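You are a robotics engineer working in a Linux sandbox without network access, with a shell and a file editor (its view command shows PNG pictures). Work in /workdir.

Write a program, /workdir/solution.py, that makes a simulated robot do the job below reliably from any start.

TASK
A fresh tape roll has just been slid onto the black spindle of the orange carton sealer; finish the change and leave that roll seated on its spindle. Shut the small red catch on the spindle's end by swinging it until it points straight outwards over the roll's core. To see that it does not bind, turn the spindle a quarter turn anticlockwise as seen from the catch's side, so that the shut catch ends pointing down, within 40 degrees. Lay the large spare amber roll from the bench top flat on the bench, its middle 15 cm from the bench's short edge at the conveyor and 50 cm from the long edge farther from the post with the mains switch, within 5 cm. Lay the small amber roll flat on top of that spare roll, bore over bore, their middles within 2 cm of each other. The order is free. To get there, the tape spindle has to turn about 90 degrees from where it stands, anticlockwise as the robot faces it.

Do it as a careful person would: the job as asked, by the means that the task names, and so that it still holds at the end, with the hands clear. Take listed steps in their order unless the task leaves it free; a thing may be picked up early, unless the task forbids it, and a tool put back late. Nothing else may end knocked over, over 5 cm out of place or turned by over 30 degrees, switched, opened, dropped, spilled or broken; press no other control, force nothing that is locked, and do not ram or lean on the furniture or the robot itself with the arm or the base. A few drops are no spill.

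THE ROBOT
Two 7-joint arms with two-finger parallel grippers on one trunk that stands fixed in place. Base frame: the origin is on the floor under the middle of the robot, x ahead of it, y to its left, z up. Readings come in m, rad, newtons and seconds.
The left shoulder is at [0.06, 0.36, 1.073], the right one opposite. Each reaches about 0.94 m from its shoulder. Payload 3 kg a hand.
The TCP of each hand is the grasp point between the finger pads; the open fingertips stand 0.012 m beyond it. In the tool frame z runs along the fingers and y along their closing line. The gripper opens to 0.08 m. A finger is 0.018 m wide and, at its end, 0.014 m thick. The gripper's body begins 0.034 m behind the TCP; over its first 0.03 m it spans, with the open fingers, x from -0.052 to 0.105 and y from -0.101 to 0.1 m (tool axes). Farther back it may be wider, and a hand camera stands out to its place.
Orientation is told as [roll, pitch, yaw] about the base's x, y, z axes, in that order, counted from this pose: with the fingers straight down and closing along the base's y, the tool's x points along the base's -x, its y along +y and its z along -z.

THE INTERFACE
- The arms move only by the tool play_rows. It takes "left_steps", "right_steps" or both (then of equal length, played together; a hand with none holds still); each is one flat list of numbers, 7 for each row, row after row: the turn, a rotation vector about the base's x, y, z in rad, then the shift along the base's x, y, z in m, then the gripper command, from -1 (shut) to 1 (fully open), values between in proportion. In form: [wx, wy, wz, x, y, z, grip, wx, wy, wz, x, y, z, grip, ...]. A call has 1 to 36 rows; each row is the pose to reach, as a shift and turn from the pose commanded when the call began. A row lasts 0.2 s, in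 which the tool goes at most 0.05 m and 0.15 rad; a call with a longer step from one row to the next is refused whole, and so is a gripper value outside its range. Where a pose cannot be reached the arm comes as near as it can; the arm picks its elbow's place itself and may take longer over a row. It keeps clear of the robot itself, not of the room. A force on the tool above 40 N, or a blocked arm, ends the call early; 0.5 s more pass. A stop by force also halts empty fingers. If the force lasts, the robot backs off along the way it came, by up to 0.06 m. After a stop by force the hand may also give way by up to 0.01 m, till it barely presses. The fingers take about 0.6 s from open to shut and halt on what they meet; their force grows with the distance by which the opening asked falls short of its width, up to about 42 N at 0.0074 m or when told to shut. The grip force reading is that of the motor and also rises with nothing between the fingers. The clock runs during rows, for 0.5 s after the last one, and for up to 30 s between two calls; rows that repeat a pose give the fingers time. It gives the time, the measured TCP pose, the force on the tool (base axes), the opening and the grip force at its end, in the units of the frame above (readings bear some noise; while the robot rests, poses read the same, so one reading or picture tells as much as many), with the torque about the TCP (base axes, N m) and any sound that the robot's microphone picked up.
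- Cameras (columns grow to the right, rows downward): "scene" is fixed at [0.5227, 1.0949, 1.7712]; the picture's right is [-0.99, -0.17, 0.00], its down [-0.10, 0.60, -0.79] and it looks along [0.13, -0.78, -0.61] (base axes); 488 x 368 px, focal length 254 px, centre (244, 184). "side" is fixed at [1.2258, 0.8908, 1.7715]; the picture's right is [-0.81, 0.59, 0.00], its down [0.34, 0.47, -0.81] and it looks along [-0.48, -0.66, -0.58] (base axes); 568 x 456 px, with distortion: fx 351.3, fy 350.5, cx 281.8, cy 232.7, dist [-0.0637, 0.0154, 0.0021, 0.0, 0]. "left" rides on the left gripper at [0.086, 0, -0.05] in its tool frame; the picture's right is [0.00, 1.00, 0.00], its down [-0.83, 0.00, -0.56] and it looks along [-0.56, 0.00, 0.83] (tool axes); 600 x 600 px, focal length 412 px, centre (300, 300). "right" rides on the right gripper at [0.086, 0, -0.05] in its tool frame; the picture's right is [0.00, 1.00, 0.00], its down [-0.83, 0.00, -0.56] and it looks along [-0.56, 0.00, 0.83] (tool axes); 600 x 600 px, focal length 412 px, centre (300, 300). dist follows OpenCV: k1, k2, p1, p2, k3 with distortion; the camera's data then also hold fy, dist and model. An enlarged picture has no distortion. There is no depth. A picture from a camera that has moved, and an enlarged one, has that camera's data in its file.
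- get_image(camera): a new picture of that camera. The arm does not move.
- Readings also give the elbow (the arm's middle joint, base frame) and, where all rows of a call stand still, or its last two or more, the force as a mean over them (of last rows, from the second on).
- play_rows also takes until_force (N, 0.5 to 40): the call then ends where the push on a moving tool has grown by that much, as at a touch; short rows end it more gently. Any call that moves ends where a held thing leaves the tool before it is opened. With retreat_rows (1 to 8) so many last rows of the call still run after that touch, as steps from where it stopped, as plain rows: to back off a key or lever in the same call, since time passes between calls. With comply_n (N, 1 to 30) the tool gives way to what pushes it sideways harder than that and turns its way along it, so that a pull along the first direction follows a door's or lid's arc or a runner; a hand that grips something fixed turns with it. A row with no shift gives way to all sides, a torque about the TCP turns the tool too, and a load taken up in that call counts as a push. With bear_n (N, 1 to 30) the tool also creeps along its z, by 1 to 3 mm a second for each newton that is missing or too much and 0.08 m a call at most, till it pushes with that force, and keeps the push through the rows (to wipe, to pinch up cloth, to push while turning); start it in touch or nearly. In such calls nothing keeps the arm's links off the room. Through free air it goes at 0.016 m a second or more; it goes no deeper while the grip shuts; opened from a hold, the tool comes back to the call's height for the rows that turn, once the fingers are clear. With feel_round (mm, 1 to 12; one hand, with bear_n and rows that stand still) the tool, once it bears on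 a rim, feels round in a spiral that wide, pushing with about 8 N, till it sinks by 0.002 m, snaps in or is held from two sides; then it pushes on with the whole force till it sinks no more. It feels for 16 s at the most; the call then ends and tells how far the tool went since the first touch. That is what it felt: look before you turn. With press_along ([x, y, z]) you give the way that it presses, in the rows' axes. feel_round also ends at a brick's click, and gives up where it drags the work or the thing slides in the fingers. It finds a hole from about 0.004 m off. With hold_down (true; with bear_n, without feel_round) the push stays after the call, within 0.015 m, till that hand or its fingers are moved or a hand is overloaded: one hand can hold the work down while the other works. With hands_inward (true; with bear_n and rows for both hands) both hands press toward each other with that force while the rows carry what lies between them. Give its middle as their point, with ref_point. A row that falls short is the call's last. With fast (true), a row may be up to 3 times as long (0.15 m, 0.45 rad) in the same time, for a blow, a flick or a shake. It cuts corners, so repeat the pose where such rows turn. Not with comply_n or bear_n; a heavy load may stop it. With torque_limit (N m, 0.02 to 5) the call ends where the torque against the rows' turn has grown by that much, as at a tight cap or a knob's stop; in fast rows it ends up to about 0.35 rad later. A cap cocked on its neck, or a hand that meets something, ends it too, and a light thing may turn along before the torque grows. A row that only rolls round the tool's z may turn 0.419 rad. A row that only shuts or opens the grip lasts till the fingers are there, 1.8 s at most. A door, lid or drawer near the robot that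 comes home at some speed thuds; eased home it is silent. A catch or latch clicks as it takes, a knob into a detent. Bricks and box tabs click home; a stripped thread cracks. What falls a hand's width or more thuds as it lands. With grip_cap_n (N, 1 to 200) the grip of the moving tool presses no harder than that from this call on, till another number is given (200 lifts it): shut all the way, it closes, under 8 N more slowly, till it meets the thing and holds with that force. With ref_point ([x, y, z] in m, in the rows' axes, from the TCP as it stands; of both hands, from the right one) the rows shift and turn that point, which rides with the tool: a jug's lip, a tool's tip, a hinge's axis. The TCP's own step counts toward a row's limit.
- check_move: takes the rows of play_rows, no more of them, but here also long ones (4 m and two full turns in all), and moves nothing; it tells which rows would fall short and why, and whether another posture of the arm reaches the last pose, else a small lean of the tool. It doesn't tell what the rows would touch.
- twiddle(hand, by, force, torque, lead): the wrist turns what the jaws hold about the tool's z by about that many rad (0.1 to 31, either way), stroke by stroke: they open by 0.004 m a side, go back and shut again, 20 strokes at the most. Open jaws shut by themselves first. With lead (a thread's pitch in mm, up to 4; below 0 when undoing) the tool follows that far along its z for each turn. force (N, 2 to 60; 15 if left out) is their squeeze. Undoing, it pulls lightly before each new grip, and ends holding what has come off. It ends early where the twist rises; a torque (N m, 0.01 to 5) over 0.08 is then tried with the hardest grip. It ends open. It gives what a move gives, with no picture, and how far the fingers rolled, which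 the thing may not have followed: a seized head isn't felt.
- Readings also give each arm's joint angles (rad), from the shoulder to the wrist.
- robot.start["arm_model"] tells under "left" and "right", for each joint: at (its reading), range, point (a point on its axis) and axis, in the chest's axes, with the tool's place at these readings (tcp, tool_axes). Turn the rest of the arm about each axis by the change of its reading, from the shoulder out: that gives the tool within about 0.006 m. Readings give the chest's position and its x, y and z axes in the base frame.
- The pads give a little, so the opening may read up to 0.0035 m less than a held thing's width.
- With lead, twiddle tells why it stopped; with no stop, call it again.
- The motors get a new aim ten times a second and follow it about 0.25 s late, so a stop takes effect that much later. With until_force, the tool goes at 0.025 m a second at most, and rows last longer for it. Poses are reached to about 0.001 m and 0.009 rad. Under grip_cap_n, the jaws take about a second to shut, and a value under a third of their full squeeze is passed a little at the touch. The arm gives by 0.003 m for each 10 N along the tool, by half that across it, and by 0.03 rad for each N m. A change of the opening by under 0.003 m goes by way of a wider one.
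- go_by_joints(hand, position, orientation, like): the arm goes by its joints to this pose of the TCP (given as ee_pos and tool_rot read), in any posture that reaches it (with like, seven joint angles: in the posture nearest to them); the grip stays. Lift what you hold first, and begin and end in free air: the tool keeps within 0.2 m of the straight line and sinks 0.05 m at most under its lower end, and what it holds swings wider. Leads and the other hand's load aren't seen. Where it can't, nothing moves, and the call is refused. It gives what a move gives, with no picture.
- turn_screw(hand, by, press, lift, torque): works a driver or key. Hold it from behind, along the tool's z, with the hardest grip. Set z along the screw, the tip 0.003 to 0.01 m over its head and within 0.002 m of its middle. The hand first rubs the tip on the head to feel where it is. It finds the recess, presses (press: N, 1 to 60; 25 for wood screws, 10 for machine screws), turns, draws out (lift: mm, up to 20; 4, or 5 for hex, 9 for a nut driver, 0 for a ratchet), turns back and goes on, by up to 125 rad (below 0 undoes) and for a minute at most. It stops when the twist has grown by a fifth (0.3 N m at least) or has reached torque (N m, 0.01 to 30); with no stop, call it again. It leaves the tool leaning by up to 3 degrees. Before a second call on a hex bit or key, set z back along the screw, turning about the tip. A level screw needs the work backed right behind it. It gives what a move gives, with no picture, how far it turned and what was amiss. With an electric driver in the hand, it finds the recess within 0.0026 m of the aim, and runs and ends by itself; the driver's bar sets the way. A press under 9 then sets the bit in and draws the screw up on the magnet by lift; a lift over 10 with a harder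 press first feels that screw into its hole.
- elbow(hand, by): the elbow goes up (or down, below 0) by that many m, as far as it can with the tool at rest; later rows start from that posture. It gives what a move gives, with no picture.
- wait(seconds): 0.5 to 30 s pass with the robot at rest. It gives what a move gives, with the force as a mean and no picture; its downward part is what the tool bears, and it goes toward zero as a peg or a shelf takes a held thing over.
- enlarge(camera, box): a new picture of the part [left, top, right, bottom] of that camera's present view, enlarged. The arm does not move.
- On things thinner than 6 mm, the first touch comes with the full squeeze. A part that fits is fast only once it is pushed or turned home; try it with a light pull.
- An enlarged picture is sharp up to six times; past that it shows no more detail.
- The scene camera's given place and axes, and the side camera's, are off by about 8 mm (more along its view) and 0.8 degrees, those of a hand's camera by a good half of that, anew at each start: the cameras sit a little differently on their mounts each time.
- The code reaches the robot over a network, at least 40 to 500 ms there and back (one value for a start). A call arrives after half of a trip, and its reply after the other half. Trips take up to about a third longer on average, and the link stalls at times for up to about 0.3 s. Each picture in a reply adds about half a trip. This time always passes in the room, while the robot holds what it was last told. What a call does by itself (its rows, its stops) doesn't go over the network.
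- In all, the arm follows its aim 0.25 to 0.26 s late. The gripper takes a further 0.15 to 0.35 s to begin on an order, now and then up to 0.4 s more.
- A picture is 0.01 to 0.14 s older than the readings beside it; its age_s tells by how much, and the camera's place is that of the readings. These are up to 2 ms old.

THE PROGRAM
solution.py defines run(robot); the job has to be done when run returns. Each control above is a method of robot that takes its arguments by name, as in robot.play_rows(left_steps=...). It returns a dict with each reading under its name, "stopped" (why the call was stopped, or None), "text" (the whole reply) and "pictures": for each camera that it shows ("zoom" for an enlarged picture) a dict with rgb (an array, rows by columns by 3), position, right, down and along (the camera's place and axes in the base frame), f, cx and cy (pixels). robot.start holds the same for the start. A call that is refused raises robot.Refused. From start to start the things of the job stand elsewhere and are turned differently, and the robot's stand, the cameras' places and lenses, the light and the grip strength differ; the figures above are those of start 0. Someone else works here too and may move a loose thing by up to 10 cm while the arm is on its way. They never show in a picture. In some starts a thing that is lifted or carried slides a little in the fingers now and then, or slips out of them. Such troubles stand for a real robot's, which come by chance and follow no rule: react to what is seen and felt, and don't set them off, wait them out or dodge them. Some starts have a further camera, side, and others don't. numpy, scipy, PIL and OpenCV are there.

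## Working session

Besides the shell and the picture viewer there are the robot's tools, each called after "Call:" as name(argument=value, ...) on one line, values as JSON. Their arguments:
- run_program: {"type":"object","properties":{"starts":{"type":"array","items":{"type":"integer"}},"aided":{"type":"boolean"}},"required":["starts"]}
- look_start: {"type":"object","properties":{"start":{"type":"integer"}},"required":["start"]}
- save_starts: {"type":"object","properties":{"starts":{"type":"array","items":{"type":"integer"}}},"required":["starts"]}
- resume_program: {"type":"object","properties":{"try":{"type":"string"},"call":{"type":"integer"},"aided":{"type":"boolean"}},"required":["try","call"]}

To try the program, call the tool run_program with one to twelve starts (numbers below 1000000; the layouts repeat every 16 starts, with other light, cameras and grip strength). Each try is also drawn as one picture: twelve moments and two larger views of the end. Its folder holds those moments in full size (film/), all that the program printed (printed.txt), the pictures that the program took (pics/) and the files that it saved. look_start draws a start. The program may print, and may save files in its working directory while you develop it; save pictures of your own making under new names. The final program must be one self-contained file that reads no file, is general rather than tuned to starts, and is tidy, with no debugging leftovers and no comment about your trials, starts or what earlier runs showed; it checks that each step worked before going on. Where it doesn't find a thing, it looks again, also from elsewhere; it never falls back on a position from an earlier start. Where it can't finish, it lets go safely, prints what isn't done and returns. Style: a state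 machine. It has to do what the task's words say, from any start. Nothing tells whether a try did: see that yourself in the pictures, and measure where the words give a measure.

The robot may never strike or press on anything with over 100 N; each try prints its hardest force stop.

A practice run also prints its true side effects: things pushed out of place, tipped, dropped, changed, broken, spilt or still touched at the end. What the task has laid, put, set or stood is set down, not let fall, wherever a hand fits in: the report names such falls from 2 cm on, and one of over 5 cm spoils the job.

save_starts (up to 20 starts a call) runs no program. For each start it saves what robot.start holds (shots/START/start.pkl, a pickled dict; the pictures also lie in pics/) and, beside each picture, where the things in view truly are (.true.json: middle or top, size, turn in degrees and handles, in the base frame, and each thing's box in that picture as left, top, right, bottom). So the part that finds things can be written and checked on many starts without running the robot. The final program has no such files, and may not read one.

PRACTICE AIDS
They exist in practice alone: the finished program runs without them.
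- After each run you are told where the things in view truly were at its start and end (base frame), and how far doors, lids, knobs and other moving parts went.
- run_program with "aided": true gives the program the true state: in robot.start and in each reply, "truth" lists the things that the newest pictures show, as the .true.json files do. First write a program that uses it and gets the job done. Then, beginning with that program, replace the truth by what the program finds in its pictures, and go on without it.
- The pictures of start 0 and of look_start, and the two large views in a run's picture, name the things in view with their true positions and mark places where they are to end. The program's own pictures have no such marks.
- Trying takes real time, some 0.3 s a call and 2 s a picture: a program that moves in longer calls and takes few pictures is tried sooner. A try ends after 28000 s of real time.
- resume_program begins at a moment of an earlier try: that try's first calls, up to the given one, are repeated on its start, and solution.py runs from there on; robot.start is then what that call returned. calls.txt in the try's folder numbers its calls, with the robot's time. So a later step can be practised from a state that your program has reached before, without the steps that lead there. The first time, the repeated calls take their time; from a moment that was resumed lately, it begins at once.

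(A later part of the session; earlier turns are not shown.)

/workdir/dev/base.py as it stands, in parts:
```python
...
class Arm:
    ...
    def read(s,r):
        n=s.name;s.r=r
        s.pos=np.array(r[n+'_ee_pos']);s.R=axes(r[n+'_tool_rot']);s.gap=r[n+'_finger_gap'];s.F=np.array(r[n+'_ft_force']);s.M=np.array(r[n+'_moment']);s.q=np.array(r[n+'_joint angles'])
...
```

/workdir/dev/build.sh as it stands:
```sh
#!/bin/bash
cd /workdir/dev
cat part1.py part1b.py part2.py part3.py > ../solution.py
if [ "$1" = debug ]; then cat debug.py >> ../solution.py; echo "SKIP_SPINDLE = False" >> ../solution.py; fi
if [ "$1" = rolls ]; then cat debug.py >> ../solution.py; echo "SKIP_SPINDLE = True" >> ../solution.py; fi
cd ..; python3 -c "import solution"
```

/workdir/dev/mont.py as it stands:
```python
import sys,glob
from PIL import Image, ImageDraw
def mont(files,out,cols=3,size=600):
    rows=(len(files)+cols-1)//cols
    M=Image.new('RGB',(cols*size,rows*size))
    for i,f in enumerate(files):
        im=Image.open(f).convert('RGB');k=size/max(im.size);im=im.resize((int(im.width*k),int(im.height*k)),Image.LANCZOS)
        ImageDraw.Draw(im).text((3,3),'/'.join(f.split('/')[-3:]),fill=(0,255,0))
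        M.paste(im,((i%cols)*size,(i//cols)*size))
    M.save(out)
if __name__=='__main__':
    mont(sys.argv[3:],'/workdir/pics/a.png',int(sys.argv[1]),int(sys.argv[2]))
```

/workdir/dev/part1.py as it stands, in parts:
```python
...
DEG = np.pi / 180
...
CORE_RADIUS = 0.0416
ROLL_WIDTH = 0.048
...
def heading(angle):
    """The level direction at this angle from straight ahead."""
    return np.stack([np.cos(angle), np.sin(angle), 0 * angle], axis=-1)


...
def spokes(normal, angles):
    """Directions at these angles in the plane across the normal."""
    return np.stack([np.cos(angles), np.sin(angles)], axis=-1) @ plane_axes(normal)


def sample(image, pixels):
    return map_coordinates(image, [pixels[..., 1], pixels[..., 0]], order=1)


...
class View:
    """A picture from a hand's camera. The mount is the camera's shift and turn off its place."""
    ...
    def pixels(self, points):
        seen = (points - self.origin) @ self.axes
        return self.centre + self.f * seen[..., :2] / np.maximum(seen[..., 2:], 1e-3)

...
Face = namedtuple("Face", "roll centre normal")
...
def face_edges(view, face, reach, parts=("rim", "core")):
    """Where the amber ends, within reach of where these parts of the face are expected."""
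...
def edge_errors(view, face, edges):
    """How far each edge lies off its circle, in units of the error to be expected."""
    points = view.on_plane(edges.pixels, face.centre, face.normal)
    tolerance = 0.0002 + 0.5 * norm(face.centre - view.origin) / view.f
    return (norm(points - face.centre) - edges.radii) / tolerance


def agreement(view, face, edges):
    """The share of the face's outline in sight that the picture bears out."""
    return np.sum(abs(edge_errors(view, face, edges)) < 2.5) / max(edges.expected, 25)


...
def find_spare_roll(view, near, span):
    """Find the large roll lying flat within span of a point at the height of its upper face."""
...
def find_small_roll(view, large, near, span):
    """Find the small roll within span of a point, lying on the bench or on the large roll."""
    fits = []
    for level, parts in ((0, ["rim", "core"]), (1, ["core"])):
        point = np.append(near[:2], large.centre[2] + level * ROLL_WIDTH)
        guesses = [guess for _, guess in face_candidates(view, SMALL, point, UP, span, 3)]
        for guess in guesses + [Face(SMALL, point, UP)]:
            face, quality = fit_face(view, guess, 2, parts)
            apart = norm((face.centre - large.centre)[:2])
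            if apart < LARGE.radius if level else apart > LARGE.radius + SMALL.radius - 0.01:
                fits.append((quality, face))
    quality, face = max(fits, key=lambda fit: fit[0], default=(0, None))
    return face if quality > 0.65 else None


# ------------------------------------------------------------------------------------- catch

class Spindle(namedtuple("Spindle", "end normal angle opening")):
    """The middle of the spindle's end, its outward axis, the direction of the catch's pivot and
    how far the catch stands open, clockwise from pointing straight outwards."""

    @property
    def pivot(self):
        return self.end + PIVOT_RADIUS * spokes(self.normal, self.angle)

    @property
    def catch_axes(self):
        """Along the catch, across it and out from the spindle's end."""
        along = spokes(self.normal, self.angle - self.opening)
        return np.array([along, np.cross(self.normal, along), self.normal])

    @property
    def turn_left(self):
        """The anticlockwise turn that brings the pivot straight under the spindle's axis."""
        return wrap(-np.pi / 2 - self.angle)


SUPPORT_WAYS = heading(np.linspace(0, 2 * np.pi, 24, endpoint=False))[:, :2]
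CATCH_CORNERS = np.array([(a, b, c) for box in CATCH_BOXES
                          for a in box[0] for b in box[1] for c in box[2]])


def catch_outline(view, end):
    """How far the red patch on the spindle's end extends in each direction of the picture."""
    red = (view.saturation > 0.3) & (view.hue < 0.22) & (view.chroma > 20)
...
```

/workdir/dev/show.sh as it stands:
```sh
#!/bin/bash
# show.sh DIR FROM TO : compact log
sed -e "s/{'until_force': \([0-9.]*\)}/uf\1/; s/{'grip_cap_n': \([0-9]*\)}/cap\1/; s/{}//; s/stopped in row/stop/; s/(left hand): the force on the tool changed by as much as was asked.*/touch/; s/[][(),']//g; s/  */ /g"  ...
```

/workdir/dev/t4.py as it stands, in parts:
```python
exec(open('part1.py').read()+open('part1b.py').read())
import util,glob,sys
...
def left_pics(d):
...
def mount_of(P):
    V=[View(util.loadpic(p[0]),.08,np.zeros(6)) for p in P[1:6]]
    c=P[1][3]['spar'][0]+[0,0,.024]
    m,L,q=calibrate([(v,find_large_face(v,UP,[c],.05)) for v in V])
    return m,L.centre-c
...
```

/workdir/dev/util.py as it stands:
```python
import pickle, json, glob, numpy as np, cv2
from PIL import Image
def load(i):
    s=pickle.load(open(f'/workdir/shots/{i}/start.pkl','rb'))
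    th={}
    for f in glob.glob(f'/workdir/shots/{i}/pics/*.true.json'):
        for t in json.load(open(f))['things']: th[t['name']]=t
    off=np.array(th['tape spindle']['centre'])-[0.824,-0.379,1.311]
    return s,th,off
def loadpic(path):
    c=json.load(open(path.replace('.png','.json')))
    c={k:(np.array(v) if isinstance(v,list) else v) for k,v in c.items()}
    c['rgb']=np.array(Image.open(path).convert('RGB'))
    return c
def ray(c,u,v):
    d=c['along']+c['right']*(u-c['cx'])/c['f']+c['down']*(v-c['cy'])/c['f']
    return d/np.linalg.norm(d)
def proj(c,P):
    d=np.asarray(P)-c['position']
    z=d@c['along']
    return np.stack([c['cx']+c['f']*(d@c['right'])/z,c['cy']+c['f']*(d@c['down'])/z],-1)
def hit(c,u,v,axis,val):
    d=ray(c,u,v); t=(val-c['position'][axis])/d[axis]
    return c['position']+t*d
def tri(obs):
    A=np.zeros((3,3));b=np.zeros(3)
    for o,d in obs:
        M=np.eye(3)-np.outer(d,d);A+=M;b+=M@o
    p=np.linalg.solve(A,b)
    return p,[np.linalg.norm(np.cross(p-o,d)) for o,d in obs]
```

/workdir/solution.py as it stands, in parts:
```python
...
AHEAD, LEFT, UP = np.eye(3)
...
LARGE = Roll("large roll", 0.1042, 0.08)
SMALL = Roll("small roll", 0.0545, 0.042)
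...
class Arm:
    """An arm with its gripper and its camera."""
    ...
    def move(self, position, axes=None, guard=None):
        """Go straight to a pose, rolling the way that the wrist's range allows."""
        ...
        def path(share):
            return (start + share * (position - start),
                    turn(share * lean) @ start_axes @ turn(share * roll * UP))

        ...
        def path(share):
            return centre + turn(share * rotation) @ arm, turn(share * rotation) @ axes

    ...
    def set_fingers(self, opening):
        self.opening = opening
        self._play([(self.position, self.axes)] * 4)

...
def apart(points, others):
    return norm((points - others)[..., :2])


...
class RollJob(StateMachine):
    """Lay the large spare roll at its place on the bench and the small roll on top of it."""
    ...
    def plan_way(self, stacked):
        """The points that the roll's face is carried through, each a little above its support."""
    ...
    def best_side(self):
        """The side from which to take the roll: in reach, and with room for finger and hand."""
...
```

View /workdir/runs/017_start110/film.png

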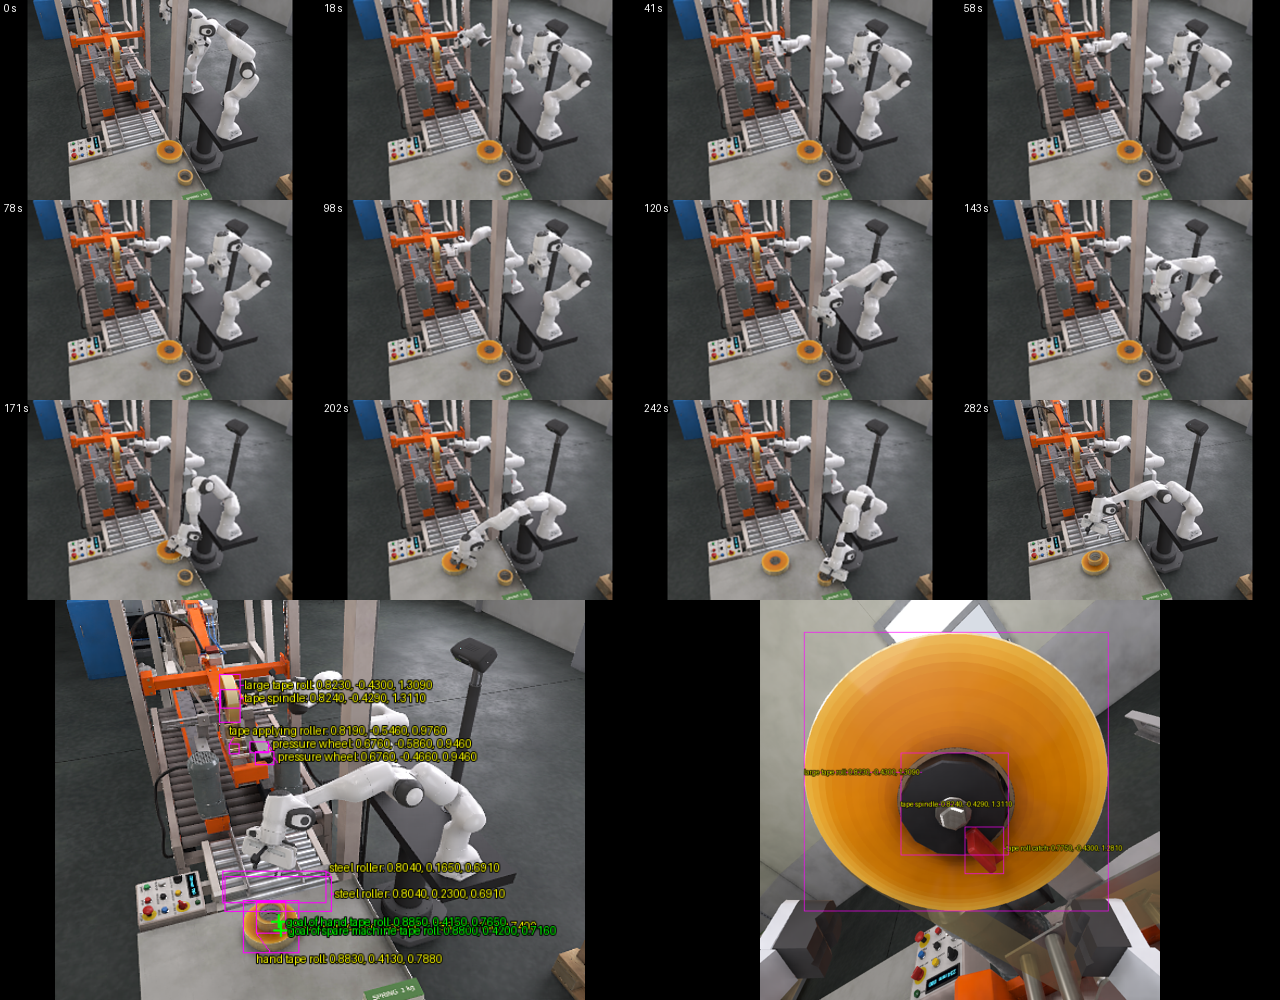

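```bash
cd /workdir/dev; cat > inject.py <<'EOF'

# ---- fault injection (development only)
_run2 = run
def run(robot):
    key = round(1000 * [t for t in robot.start['truth'] if t['name'].startswith('spare')][0]['centre'][0])
    kind, arg = SCENARIOS[key]
    print('scenario', kind, arg)
    S = {'done': set(), 'job': None}
    init = RollJob.__init__
    def new_init(self, arm): init(self, arm); S['job'] = self
    RollJob.__init__ = new_init
    follow = Arm.follow
    def drop(arm, J):
        arm.set_fingers(arm.gap + 0.008); arm.move(arm.position + 0.015 * UP); arm.set_fingers(0.0)
    def new_follow(arm, path, length, angle, guard=None):
        J = S['job']
        if J and J.hold and guard == 10 and 'drop' not in S['done']:
            at = None
            if kind == 'dropL' and J.roll is LARGE and length > 0.05: at = arg
            if kind == 'dropS' and J.roll is SMALL and J.faces[SMALL].centre[2] > J.faces[LARGE].centre[2] + 0.05:
                sh = np.linspace(0, 1, 200)
                d = np.array([apart(p + a @ J.hold.centre, J.faces[LARGE].centre) for p, a in map(path, sh)])
                at = sh[abs(d - arg).argmin()]
            if at is not None:
                S['done'].add('drop')
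                follow(arm, lambda s: path(s * at), length * at, angle * at, guard); drop(arm, J)
                return False
        return follow(arm, path, length, angle, guard)
    Arm.follow = new_follow
    choose = RollJob.choose_move
    def new_choose(J):
        n = S['n'] = S.get('n', 0) + 1
        if kind == 'stale':
            roll = LARGE if apart(J.faces[LARGE].centre, J.bench.goal) > 0.025 else SMALL
            if roll not in S['done']:
                S['done'].add(roll); J.faces[roll] = J.faces[roll]._replace(centre=J.faces[roll].centre + np.append(arg, 0))
        if kind == 'moved' and n == 2:
            J.faces[LARGE] = J.faces[LARGE]._replace(centre=J.bench.goal)
        r = choose(J)
        if kind == 'moved' and n == 1:
            J.target = J.bench.goal + np.append(arg, 0); J.way = J.plan_way(False)
        if kind == 'inway' and n == 1:
            J.roll, J.target = SMALL, J.bench.goal + np.append(arg, 0); J.way = J.plan_way(False); J.side = J.best_side()
        return r
    new_choose.__name__ = 'choose_move'
    RollJob.choose_move = new_choose
    _run2(robot)
EOF
./build.sh rolls; cat inject.py >> ../solution.py; cat >> ../solution.py <<'EOF'
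SCENARIOS = {635: ('dropL', .5), 644: ('dropS', .17), 733: ('dropS', .11), 751: ('dropS', .135), 681: ('dropS', .07), 712: ('stale', (.06, .05)), 721: ('moved', (-.03, .08)), 633: ('inway', (0.03, .08))}
EOF
cat > states.sh <<'EOF'
#!/bin/bash
for d in "$@"; do echo "== $(basename $d): $(cat $d/printed.txt | tr '\n' ';' | cut -c1-500)"; grep -v '^ ' $d/log.txt | uniq -c | awk '{printf "%s%s ", $2, ($1>1?"x"$1:"")}' | sed 's/begin measure_roll measure_bench //; s/choose_move/CH/g; s/approach/ap/g'| cut -c1-500; echo; done
EOF
chmod +x states.sh
```

```text
(no output)
```

Call:
run_program(starts=[0,3,4,5,7,11,13,12], aided=true)

```text
start 0: the program ran to its end; ended at 319 s after 123 calls; force stops 0; side effects: none; picture: runs/018_start0/film.png
truly, at the start (base frame, m): tape roll catch middle [0.775, -0.358, 1.318], turned to 100.0 degrees (shut 0.0, open 120.0); tape spindle middle [0.824, -0.379, 1.311], turned to 0.0 degrees (shut 0.0, open 360.0); spare machine tape roll middle [0.635, 0.425, 0.74], turned -23.0 degrees; hand tape roll middle [0.666, 0.633, 0.74], turned -2.0 degrees; mains isolator middle [0.267, 0.07, 1.125], turned to 45.0 degrees (shut -45.0, open 45.0)
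truly, at the end (base frame, m): tape roll catch middle [0.775, -0.358, 1.318], turned to 100.0 degrees (shut 0.0, open 120.0); tape spindle middle [0.824, -0.379, 1.311], turned to 0.0 degrees (shut 0.0, open 360.0); spare machine tape roll middle [0.753, 0.456, 0.74], turned -23.0 degrees; hand tape roll middle [0.666, 0.633, 0.74], turned -2.0 degrees; steel roller middle [0.804, 0.28, 0.691], turned to 0.0 degrees (shut 0.0, open 360.0); steel roller middle [0.804, 0.215, 0.691], turned to 0.0 degrees (shut 0.0, open 360.0)
truly, parts that move: tape roll catch turns from 0 (shut) to 120 (open) degrees: 100 at the start, 100 to 100 on the way, 100 at the end; tape spindle turns from 0 (shut) to 360 (open) degrees: 0 at the start, 0 to 0 on the way, 0 at the end; mains isolator turns from -45 (shut) to 45 (open) degrees: 45 at the start, 45 to 45 on the way, 45 at the end; steel roller turns from 0 (shut) to 360 (open) degrees: 0 at the start, 0 to 0 on the way, 0 at the end; steel roller turns from 0 (shut) to 360 (open) degrees: 0 at the start, 0 to 0 on the way, 0 at the end; steel roller turns from 0 (shut) to 360 (open) degrees: 0 at the start, 0 to 0 on the way, 0 at the end; steel roller turns from 0 (shut) to 360 (open) degrees: 0 at the start, 0 to 0 on the way, 0 at the end; steel roller turns from 0 (shut) to 360 (open) degrees: 0 at the start, 0 to 0 on the way, 0 at the end
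scenario dropL 0.5
carry: the large roll is not in the fingers
approach: the large roll is not where it was
approach: the large roll is not where it was
approach: the large roll is not where it was
approach: the large roll is not where it was
approach: the large roll is not where it was
approach: the large roll is not where it was
approach: the large roll is not where it was
approach: the large roll is not where it was
approach: the large roll is not where it was
approach: the large roll is not where it was
Not done: laying the large spare roll at its place with the small roll on top.

start 3: the program ran to its end; ended at 208 s after 94 calls; force stops 0; side effects: none; picture: runs/018_start3/film.png
truly, at the start (base frame, m): tape roll catch middle [0.775, -0.408, 1.318], turned to 100.0 degrees (shut 0.0, open 120.0); tape spindle middle [0.824, -0.429, 1.311], turned to 0.0 degrees (shut 0.0, open 360.0); spare machine tape roll middle [0.644, 0.413, 0.74], turned 107.0 degrees; hand tape roll middle [0.691, 0.655, 0.74], turned 26.0 degrees; mains isolator middle [0.267, 0.02, 1.125], turned to 45.0 degrees (shut -45.0, open 45.0)
truly, at the end (base frame, m): tape roll catch middle [0.775, -0.408, 1.318], turned to 100.0 degrees (shut 0.0, open 120.0); tape spindle middle [0.824, -0.429, 1.311], turned to 0.0 degrees (shut 0.0, open 360.0); spare machine tape roll middle [0.877, 0.417, 0.74], turned 107.0 degrees; hand tape roll middle [0.877, 0.418, 0.788], turned 26.0 degrees; steel roller middle [0.804, 0.23, 0.691], turned to 0.0 degrees (shut 0.0, open 360.0); steel roller middle [0.804, 0.165, 0.691], turned to 0.0 degrees (shut 0.0, open 360.0)
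truly, parts that move: tape roll catch turns from 0 (shut) to 120 (open) degrees: 100 at the start, 100 to 100 on the way, 100 at the end; tape spindle turns from 0 (shut) to 360 (open) degrees: 0 at the start, 0 to 0 on the way, 0 at the end; mains isolator turns from -45 (shut) to 45 (open) degrees: 45 at the start, 45 to 45 on the way, 45 at the end; steel roller turns from 0 (shut) to 360 (open) degrees: 0 at the start, 0 to 0 on the way, 0 at the end; steel roller turns from 0 (shut) to 360 (open) degrees: 0 at the start, 0 to 0 on the way, 0 at the end; steel roller turns from 0 (shut) to 360 (open) degrees: 0 at the start, 0 to 0 on the way, 0 at the end; steel roller turns from 0 (shut) to 360 (open) degrees: 0 at the start, 0 to 0 on the way, 0 at the end; steel roller turns from 0 (shut) to 360 (open) degrees: 0 at the start, 0 to 0 on the way, 0 at the end
scenario dropS 0.17
carry: the small roll is not in the fingers

start 4: the program ran to its end; ended at 386 s after 169 calls; force stops 0; side effects: hand roll doesn't lie flat; picture: runs/018_start4/film.png
truly, at the start (base frame, m): tape roll catch middle [0.825, -0.359, 1.318], turned to 100.0 degrees (shut 0.0, open 120.0); tape spindle middle [0.874, -0.379, 1.311], turned to 0.0 degrees (shut 0.0, open 360.0); spare machine tape roll middle [0.733, 0.422, 0.74], turned 54.0 degrees; hand tape roll middle [0.654, 0.664, 0.74], turned 69.0 degrees
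truly, at the end (base frame, m): tape roll catch middle [0.825, -0.359, 1.318], turned to 100.0 degrees (shut 0.0, open 120.0); tape spindle middle [0.874, -0.379, 1.311], turned to 0.0 degrees (shut 0.0, open 360.0); spare machine tape roll middle [0.931, 0.466, 0.74], turned 54.0 degrees; hand tape roll middle [0.828, 0.537, 0.771], turned 63.0 degrees
truly, parts that move: tape roll catch turns from 0 (shut) to 120 (open) degrees: 100 at the start, 100 to 100 on the way, 100 at the end; tape spindle turns from 0 (shut) to 360 (open) degrees: 0 at the start, 0 to 0 on the way, 0 at the end; steel roller turns from 0 (shut) to 360 (open) degrees: 0 at the start, 0 to 0 on the way, 0 at the end; steel roller turns from 0 (shut) to 360 (open) degrees: 0 at the start, 0 to 0 on the way, 0 at the end; steel roller turns from 0 (shut) to 360 (open) degrees: 0 at the start, 0 to 0 on the way, 0 at the end; steel roller turns from 0 (shut) to 360 (open) degrees: 0 at the start, 0 to 0 on the way, 0 at the end; steel roller turns from 0 (shut) to 360 (open) degrees: 0 at the start, 0 to 0 on the way, 0 at the end; main switch turns from -45 (shut) to 45 (open) degrees: 45 at the start, 45 to 45 on the way, 45 at the end
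scenario dropS 0.11
carry: the small roll is not in the fingers
inspect: the rolls are not seen lying flat
inspect: the rolls are not seen lying flat
inspect: the rolls are not seen lying flat
inspect: the rolls are not seen lying flat
inspect: the rolls are not seen lying flat
inspect: the rolls are not seen lying flat
inspect: the rolls are not seen lying flat
inspect: the rolls are not seen lying flat
inspect: the rolls are not seen lying flat
inspect: the rolls are not seen lying flat
Not done: laying the large spare roll at its place with the small roll on top.

start 5: the program ran to its end; ended at 382 s after 168 calls; force stops 0; side effects: hand roll doesn't lie flat; picture: runs/018_start5/film.png
truly, at the start (base frame, m): tape roll catch middle [0.775, -0.409, 1.318], turned to 100.0 degrees (shut 0.0, open 120.0); tape spindle middle [0.824, -0.429, 1.311], turned to 0.0 degrees (shut 0.0, open 360.0); spare machine tape roll middle [0.751, 0.445, 0.74], turned 180.0 degrees; hand tape roll middle [0.628, 0.674, 0.74], turned 52.0 degrees; mains isolator middle [0.267, 0.02, 1.125], turned to 45.0 degrees (shut -45.0, open 45.0)
truly, at the end (base frame, m): tape roll catch middle [0.775, -0.409, 1.318], turned to 100.0 degrees (shut 0.0, open 120.0); tape spindle middle [0.824, -0.429, 1.311], turned to 0.0 degrees (shut 0.0, open 360.0); spare machine tape roll middle [0.882, 0.417, 0.74], turned 179.0 degrees; hand tape roll middle [0.79, 0.515, 0.768], turned 52.0 degrees
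truly, parts that move: tape roll catch turns from 0 (shut) to 120 (open) degrees: 100 at the start, 100 to 100 on the way, 100 at the end; tape spindle turns from 0 (shut) to 360 (open) degrees: 0 at the start, 0 to 0 on the way, 0 at the end; mains isolator turns from -45 (shut) to 45 (open) degrees: 45 at the start, 45 to 45 on the way, 45 at the end; steel roller turns from 0 (shut) to 360 (open) degrees: 0 at the start, 0 to 0 on the way, 0 at the end; steel roller turns from 0 (shut) to 360 (open) degrees: 0 at the start, 0 to 0 on the way, 0 at the end; steel roller turns from 0 (shut) to 360 (open) degrees: 0 at the start, 0 to 0 on the way, 0 at the end; steel roller turns from 0 (shut) to 360 (open) degrees: 0 at the start, 0 to 0 on the way, 0 at the end; main switch turns from -45 (shut) to 45 (open) degrees: 45 at the start, 45 to 45 on the way, 45 at the end
scenario dropS 0.135
carry: the small roll is not in the fingers
inspect: the rolls are not seen lying flat
inspect: the rolls are not seen lying flat
inspect: the rolls are not seen lying flat
inspect: the rolls are not seen lying flat
inspect: the rolls are not seen lying flat
inspect: the rolls are not seen lying flat
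inspect: the rolls are not seen lying flat
inspect: the rolls are not seen lying flat
inspect: the rolls are not seen lying flat
inspect: the rolls are not seen lying flat
Not done: laying the large spare roll at its place with the small roll on top.

start 7: the program ran to its end; ended at 239 s after 98 calls; force stops 0; side effects: none; picture: runs/018_start7/film.png
truly, at the start (base frame, m): tape roll catch middle [0.775, -0.409, 1.318], turned to 100.0 degrees (shut 0.0, open 120.0); tape spindle middle [0.824, -0.429, 1.311], turned to 0.0 degrees (shut 0.0, open 360.0); spare machine tape roll middle [0.681, 0.453, 0.74], turned -80.0 degrees; hand tape roll middle [0.665, 0.735, 0.74], turned 168.0 degrees; mains isolator middle [0.267, 0.02, 1.125], turned to 45.0 degrees (shut -45.0, open 45.0)
truly, at the end (base frame, m): tape roll catch middle [0.775, -0.409, 1.318], turned to 100.0 degrees (shut 0.0, open 120.0); tape spindle middle [0.824, -0.429, 1.311], turned to 0.0 degrees (shut 0.0, open 360.0); spare machine tape roll middle [0.881, 0.416, 0.74], turned -76.0 degrees; hand tape roll middle [0.882, 0.415, 0.788], turned 168.0 degrees; steel roller middle [0.804, 0.23, 0.691], turned to 0.0 degrees (shut 0.0, open 360.0); steel roller middle [0.804, 0.165, 0.691], turned to 0.0 degrees (shut 0.0, open 360.0)
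truly, parts that move: tape roll catch turns from 0 (shut) to 120 (open) degrees: 100 at the start, 100 to 100 on the way, 100 at the end; tape spindle turns from 0 (shut) to 360 (open) degrees: 0 at the start, 0 to 0 on the way, 0 at the end; mains isolator turns from -45 (shut) to 45 (open) degrees: 45 at the start, 45 to 45 on the way, 45 at the end; steel roller turns from 0 (shut) to 360 (open) degrees: 0 at the start, 0 to 0 on the way, 0 at the end; steel roller turns from 0 (shut) to 360 (open) degrees: 0 at the start, 0 to 0 on the way, 0 at the end; steel roller turns from 0 (shut) to 360 (open) degrees: 0 at the start, 0 to 0 on the way, 0 at the end; steel roller turns from 0 (shut) to 360 (open) degrees: 0 at the start, 0 to 0 on the way, 0 at the end; steel roller turns from 0 (shut) to 360 (open) degrees: 0 at the start, 0 to 0 on the way, 0 at the end
scenario dropS 0.07
carry: the small roll is not in the fingers

start 11: the program ran to its end; ended at 162 s after 80 calls; force stops 0; side effects: none; picture: runs/018_start11/film.png
truly, at the start (base frame, m): tape roll catch middle [0.775, -0.409, 1.318], turned to 100.0 degrees (shut 0.0, open 120.0); tape spindle middle [0.824, -0.429, 1.311], turned to 0.0 degrees (shut 0.0, open 360.0); spare machine tape roll middle [0.712, 0.459, 0.74], turned -160.0 degrees; hand tape roll middle [0.611, 0.708, 0.74], turned 164.0 degrees
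truly, at the end (base frame, m): tape roll catch middle [0.775, -0.409, 1.318], turned to 100.0 degrees (shut 0.0, open 120.0); tape spindle middle [0.824, -0.429, 1.311], turned to 0.0 degrees (shut 0.0, open 360.0); spare machine tape roll middle [0.878, 0.415, 0.74], turned -158.0 degrees; hand tape roll middle [0.877, 0.413, 0.788], turned 161.0 degrees; steel roller middle [0.804, 0.23, 0.691], turned to 0.0 degrees (shut 0.0, open 360.0); steel roller middle [0.804, 0.165, 0.691], turned to 0.0 degrees (shut 0.0, open 360.0)
truly, parts that move: tape roll catch turns from 0 (shut) to 120 (open) degrees: 100 at the start, 100 to 100 on the way, 100 at the end; tape spindle turns from 0 (shut) to 360 (open) degrees: 0 at the start, 0 to 0 on the way, 0 at the end; steel roller turns from 0 (shut) to 360 (open) degrees: 0 at the start, 0 to 0 on the way, 0 at the end; steel roller turns from 0 (shut) to 360 (open) degrees: 0 at the start, 0 to 0 on the way, 0 at the end; steel roller turns from 0 (shut) to 360 (open) degrees: 0 at the start, 0 to 0 on the way, 0 at the end; steel roller turns from 0 (shut) to 360 (open) degrees: 0 at the start, 0 to 0 on the way, 0 at the end; steel roller turns from 0 (shut) to 360 (open) degrees: 0 at the start, 0 to 0 on the way, 0 at the end; main switch turns from -45 (shut) to 45 (open) degrees: 45 at the start, 45 to 45 on the way, 45 at the end
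scenario stale (0.06, 0.05)

start 13: the program ran to its end; ended at 320 s after 164 calls; force stops 0; side effects: none; picture: runs/018_start13/film.png
truly, at the start (base frame, m): tape roll catch middle [0.775, -0.408, 1.318], turned to 100.0 degrees (shut 0.0, open 120.0); tape spindle middle [0.824, -0.429, 1.311], turned to 0.0 degrees (shut 0.0, open 360.0); spare machine tape roll middle [0.721, 0.423, 0.74], turned -3.0 degrees; hand tape roll middle [0.758, 0.695, 0.74], turned -173.0 degrees; mains isolator middle [0.267, 0.02, 1.125], turned to 45.0 degrees (shut -45.0, open 45.0)
truly, at the end (base frame, m): tape roll catch middle [0.775, -0.408, 1.318], turned to 100.0 degrees (shut 0.0, open 120.0); tape spindle middle [0.824, -0.429, 1.311], turned to 0.0 degrees (shut 0.0, open 360.0); spare machine tape roll middle [0.879, 0.419, 0.74], turned -4.0 degrees; hand tape roll middle [0.878, 0.418, 0.788], turned -175.0 degrees; steel roller middle [0.804, 0.23, 0.691], turned to 0.0 degrees (shut 0.0, open 360.0); steel roller middle [0.804, 0.165, 0.691], turned to 0.0 degrees (shut 0.0, open 360.0)
truly, parts that move: tape roll catch turns from 0 (shut) to 120 (open) degrees: 100 at the start, 100 to 100 on the way, 100 at the end; tape spindle turns from 0 (shut) to 360 (open) degrees: 0 at the start, 0 to 0 on the way, 0 at the end; mains isolator turns from -45 (shut) to 45 (open) degrees: 45 at the start, 45 to 45 on the way, 45 at the end; steel roller turns from 0 (shut) to 360 (open) degrees: 0 at the start, 0 to 0 on the way, 0 at the end; steel roller turns from 0 (shut) to 360 (open) degrees: 0 at the start, 0 to 0 on the way, 0 at the end; steel roller turns from 0 (shut) to 360 (open) degrees: 0 at the start, 0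 to 0 on the way, 0 at the end; steel roller turns from 0 (shut) to 360 (open) degrees: 0 at the start, 0 to 0 on the way, 0 at the end; short carton flap turns from 0 (shut) to 110 (open) degrees: 102 at the start, 102 to 102 on the way, 102 at the end
scenario moved (-0.03, 0.08)

start 12: the program ran to its end; ended at 242 s after 125 calls; force stops 0; side effects: none; picture: runs/018_start12/film.png
truly, at the start (base frame, m): tape roll catch middle [0.775, -0.409, 1.318], turned to 100.0 degrees (shut 0.0, open 120.0); tape spindle middle [0.824, -0.429, 1.311], turned to 0.0 degrees (shut 0.0, open 360.0); spare machine tape roll middle [0.633, 0.437, 0.74], turned -61.0 degrees; hand tape roll middle [0.614, 0.685, 0.74], turned -92.0 degrees; mains isolator middle [0.267, 0.02, 1.125], turned to 45.0 degrees (shut -45.0, open 45.0)
truly, at the end (base frame, m): tape roll catch middle [0.775, -0.409, 1.318], turned to 100.0 degrees (shut 0.0, open 120.0); tape spindle middle [0.824, -0.429, 1.311], turned to 0.0 degrees (shut 0.0, open 360.0); spare machine tape roll middle [0.879, 0.417, 0.74], turned -58.0 degrees; hand tape roll middle [0.878, 0.417, 0.788], turned -90.0 degrees; steel roller middle [0.804, 0.23, 0.691], turned to 0.0 degrees (shut 0.0, open 360.0); steel roller middle [0.804, 0.165, 0.691], turned to 0.0 degrees (shut 0.0, open 360.0)
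truly, parts that move: tape roll catch turns from 0 (shut) to 120 (open) degrees: 100 at the start, 100 to 100 on the way, 100 at the end; tape spindle turns from 0 (shut) to 360 (open) degrees: 0 at the start, 0 to 0 on the way, 0 at the end; mains isolator turns from -45 (shut) to 45 (open) degrees: 45 at the start, 45 to 45 on the way, 45 at the end; steel roller turns from 0 (shut) to 360 (open) degrees: 0 at the start, 0 to 0 on the way, 0 at the end; steel roller turns from 0 (shut) to 360 (open) degrees: 0 at the start, 0 to 0 on the way, 0 at the end; steel roller turns from 0 (shut) to 360 (open) degrees: 0 at the start, 0 to 0 on the way, 0 at the end; steel roller turns from 0 (shut) to 360 (open) degrees: 0 at the start, 0 to 0 on the way, 0 at the end; main switch turns from -45 (shut) to 45 (open) degrees: 45 at the start, 45 to 45 on the way, 45 at the end
scenario inway (0.03, 0.08)
```

```bash
cd /workdir/dev; ./states.sh ../runs/018_*
```

```text
== 018_start0: scenario dropL 0.5;carry: the large roll is not in the fingers;approach: the large roll is not where it was;approach: the large roll is not where it was;approach: the large roll is not where it was;approach: the large roll is not where it was;approach: the large roll is not where it was;approach: the large roll is not where it was;approach: the large roll is not where it was;approach: the large roll is not where it was;approach: the large roll is not where it was;approach: the large roll is not 
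CH ap grip carryx6 recover inspect CH ap recover inspect CH ap recover inspect CH ap recover inspect CH ap recover inspect CH ap recover inspect CH ap recover inspect CH ap recover inspect CH ap recover inspect CH ap recover inspect CH ap 

== 018_start11: scenario stale (0.06, 0.05);
CH ap inspect CH ap grip carryx4 set_down inspect CH ap inspect CH ap grip carryx5 set_down inspect CH 

== 018_start12: scenario inway (0.03, 0.08);
CH ap grip carryx4 set_down inspect CH ap grip carryx4 set_down inspect CH ap grip carryx4 set_down inspect CH ap grip carryx5 set_down inspect CH 

== 018_start13: scenario moved (-0.03, 0.08);
CH ap grip carryx5 set_down inspect CH ap grip carryx8 set_down inspect CH ap grip carryx3 set_down inspect CH ap grip carryx7 set_down inspect CH ap grip carryx5 set_down inspect CH 

== 018_start3: scenario dropS 0.17;carry: the small roll is not in the fingers;
CH ap grip carryx4 set_down inspect CH ap grip carryx5 recover inspect CH ap grip carryx3 set_down inspect CH 

== 018_start4: scenario dropS 0.11;carry: the small roll is not in the fingers;inspect: the rolls are not seen lying flat;inspect: the rolls are not seen lying flat;inspect: the rolls are not seen lying flat;inspect: the rolls are not seen lying flat;inspect: the rolls are not seen lying flat;inspect: the rolls are not seen lying flat;inspect: the rolls are not seen lying flat;inspect: the rolls are not seen lying flat;inspect: the rolls are not seen lying flat;inspect: the rolls are not seen lying flat;Not do
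CH ap grip carryx4 set_down inspect CH ap grip carryx5 recover inspect recover inspect recover inspect recover inspect recover inspect recover inspect recover inspect recover inspect recover inspect recover inspect 

== 018_start5: scenario dropS 0.135;carry: the small roll is not in the fingers;inspect: the rolls are not seen lying flat;inspect: the rolls are not seen lying flat;inspect: the rolls are not seen lying flat;inspect: the rolls are not seen lying flat;inspect: the rolls are not seen lying flat;inspect: the rolls are not seen lying flat;inspect: the rolls are not seen lying flat;inspect: the rolls are not seen lying flat;inspect: the rolls are not seen lying flat;inspect: the rolls are not seen lying flat;Not d
CH ap grip carryx4 set_down inspect CH ap grip carryx5 recover inspect recover inspect recover inspect recover inspect recover inspect recover inspect recover inspect recover inspect recover inspect recover inspect 

== 018_start7: scenario dropS 0.07;carry: the small roll is not in the fingers;
CH ap grip carryx4 set_down inspect CH ap grip carryx5 recover inspect CH ap grip carryx3 set_down inspect CH 
```

```bash
cd /workdir/dev; n=$(grep -n "SETBACK" ../runs/018_start0/log.txt | sed -n 2p | cut -d: -f1); W=150 ./show.sh ../runs/018_start0 $((n-11)) $((n)); python3 - <<'EOF'
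exec(open('t4.py').read().split("if __name__")[0])
import mont
P=left_pics('../runs/018_start0')
ap=[p for p in P if p[1]=='approach']
fs=[ap[2][0],ap[3][0]]
for d in ('../runs/018_start4','../runs/018_start5'):
    Q=[p for p in left_pics(d) if p[1]=='inspect']
    fs+= [Q[1][0],Q[3][0]]; print(Q[1][3])
print(fs); mont.mont(fs,'/workdir/pics/a.png',3,450)
EOF
```

```text
 pic spare 0.753 0.456 0.74 0 hand 0.666 0.633 0.74 0
 l 104.9 7 0.6545 0.4673 1.2481 F -0.3 0.6 0.5 M 0.01 0.03 0.01 gap 0.0797 q7 -2.403 
 pic spare 0.753 0.456 0.74 0 hand 0.666 0.633 0.74 0
 l 112.4 29 0.4796 0.5605 1.3025 F 0.3 -1.0 -0.4 M -0.01 0.0 0.0 gap 0.0797 q7 -0.579 
 pic spare 0.753 0.456 0.74 0 hand 0.666 0.633 0.74 0
 = large 0.734 0.4594 0.762 0.0 small 0.6519 0.6293 0.762 0.0 side 135 hold None 
choose_move
 = large 0.734 0.4594 0.762 0.0 small 0.6519 0.6293 0.762 0.0 side 133 hold None 0.804 0.463 0.796 0.874 0.466 0.785
approach
 l 120.5 29 0.685 0.5109 0.9923 F -0.5 -0.7 -0.3 M 0.05 0.04 0.03 gap 0.0797 q7 -2.063 
 pic spare 0.753 0.456 0.74 0 hand 0.666 0.633 0.74 0
 SETBACK the large roll is not where it was
{'spar': (array([0.931, 0.466, 0.74 ]), 0), 'hand': (array([0.828, 0.537, 0.771]), 44)}
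{'spar': (array([0.882, 0.417, 0.74 ]), 0), 'hand': (array([0.79 , 0.515, 0.768]), 37)}
['../runs/018_start0/pics/068_left.png', '../runs/018_start0/pics/078_left.png', '../runs/018_start4/pics/091_left.png', '../runs/018_start4/pics/096_left.png', '../runs/018_start5/pics/089_left.png', '../runs/018_start5/pics/094_left.png']
```

View /workdir/pics/a.png

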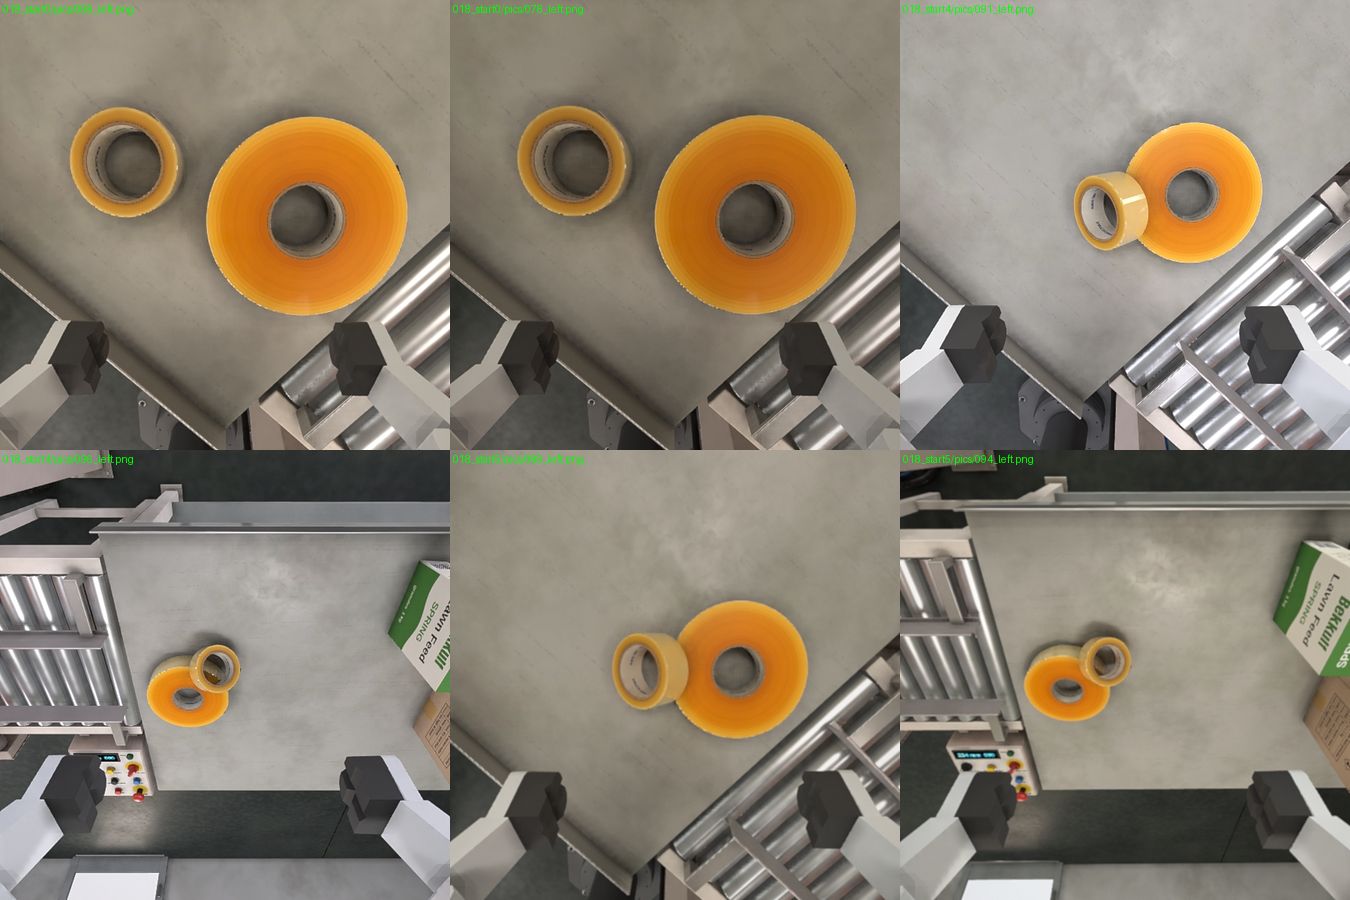

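```bash
cd /workdir/dev && python3 - <<'EOF'
def sub(s,a,b):
    assert s.count(a)==1,(a,s.count(a))
    return s.replace(a,b)
s=open('part1.py').read()
s=sub(s,'''    return face if quality > 0.65 else None

''','''    return face if quality > 0.65 else None


def leaning_face(large, side, tilt, distance):
    """The face of a small roll that stands tilted on the bench, leaning on the large roll."""
    height = SMALL.radius * np.sin(tilt) + ROLL_WIDTH * (np.cos(tilt) - 1)
    return Face(SMALL, large.centre + distance * heading(side) + height * UP,
                np.sin(tilt) * heading(side) + np.cos(tilt) * UP)


def find_leaning_roll(view, large):
    """Find the small roll leaning on the edge of the large one."""
    def contrast(pose):
        face = leaning_face(large, *pose)
        outward = spokes(face.normal, np.arange(24) * 15 * DEG)
        tape, bore = (sample(view.amber, view.pixels(face.centre + radius * outward)).mean()
                      for radius in (CORE_RADIUS + 0.006, CORE_RADIUS - 0.006))
        return tape - bore

    pose = max(((side * DEG, tilt * DEG, distance) for side in range(0, 360, 3)
                for tilt, distance in ((28, 0.162), (33, 0.154), (38, 0.148), (44, 0.142),
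                                       (50, 0.139), (58, 0.137))), key=contrast)
    for reach in (0.008, 0.004, 0.002):
        edges = face_edges(view, leaning_face(large, *pose), reach, ["core"])
        if len(edges.radii) < 12:
            return None
        pose = least_squares(lambda trial: edge_errors(view, leaning_face(large, *trial), edges),
                             pose, x_scale=(1, 1, 0.1), loss="cauchy", f_scale=reach / 0.0015).x
    face = leaning_face(large, *pose)
    return face if agreement(view, face, edges) > 0.65 and 20 * DEG < pose[1] < 70 * DEG else None

''')
open('part1.py','w').write(s)
EOF
python3 -c "
import numpy as np
for t in (28,33,38,44,50,58):
    t_=np.radians(t);off=.048/np.sin(t_)-.0545;ch=np.sqrt(max(.0375**2-off**2,0));sag=ch**2/2/.1042
    print(t,round(.1042+.048/np.tan(t_)-.0545*np.cos(t_)+.048*np.sin(t_)-sag,4))"
cat > t8.py <<'EOF'
exec(open('t4.py').read().split("if __name__")[0])
import time
for d in sys.argv[1:]:
    P=left_pics(d);m,off=mount_of(P)
    Q=[p for p in P if p[1]=='inspect'][:6]
    for f,state,gap,T in Q:
        v=View(util.loadpic(f),gap,m)
        L=find_spare_roll(v,T['spar'][0]+off+[.01,0,.024],.4)
        if not L: print(f[-12:],'no large');continue
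        flat=find_small_roll(v,L,L.centre,.55)
        t=time.time();h=find_leaning_roll(v,L);t=time.time()-t
        print(f[-12:],'flat' if flat else '-',T['hand'][1],h and (((h.centre-.024*h.normal-T['hand'][0]-off)*1e3).round(1),round(np.degrees(np.arccos(h.normal[2])),1),round(agreement(v,h,face_edges(v,h,.002,['core'])),2)),round(t,2))
EOF
python3 t8.py ../runs/018_start4 ../runs/018_start5 ../runs/018_start3
```

```text
28 0.1689
33 0.1572
38 0.1481
44 0.1423
50 0.1398
58 0.1393
056_left.png flat 0 None 0.26
091_left.png - 44 (array([0.2, 0.4, 0.3]), np.float64(44.5), np.float64(1.0)) 0.22
093_left.png - 44 (array([-0.1,  0.3,  0.4]), np.float64(44.7), np.float64(1.0)) 0.27
096_left.png - 44 (array([ 1.9, -0.1,  0.3]), np.float64(44.5), np.float64(1.0)) 0.16
098_left.png - 44 (array([ 2. , -0.6,  0.7]), np.float64(45.6), np.float64(1.0)) 0.2
100_left.png - 44 (array([ 2.5, -0.6,  0.1]), np.float64(43.8), np.float64(1.0)) 0.21
054_left.png flat 0 None 0.2
089_left.png - 37 (array([-0.2, -0.3,  0.3]), np.float64(37.6), np.float64(1.0)) 0.18
091_left.png - 37 (array([-0.2, -0.4,  0.5]), np.float64(38.0), np.float64(1.0)) 0.3
094_left.png - 37 (array([ 0.8, -0.5, -0.3]), np.float64(36.5), np.float64(1.0)) 0.19
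096_left.png - 37 (array([0.8, 0. , 1. ]), np.float64(39.0), np.float64(1.0)) 0.25
098_left.png - 37 (array([ 0.7,  0.2, -3. ]), np.float64(31.5), np.float64(1.0)) 0.2
055_left.png flat 0 None 0.23
088_left.png flat 0 None 0.26
118_left.png flat 0 None 0.19
```

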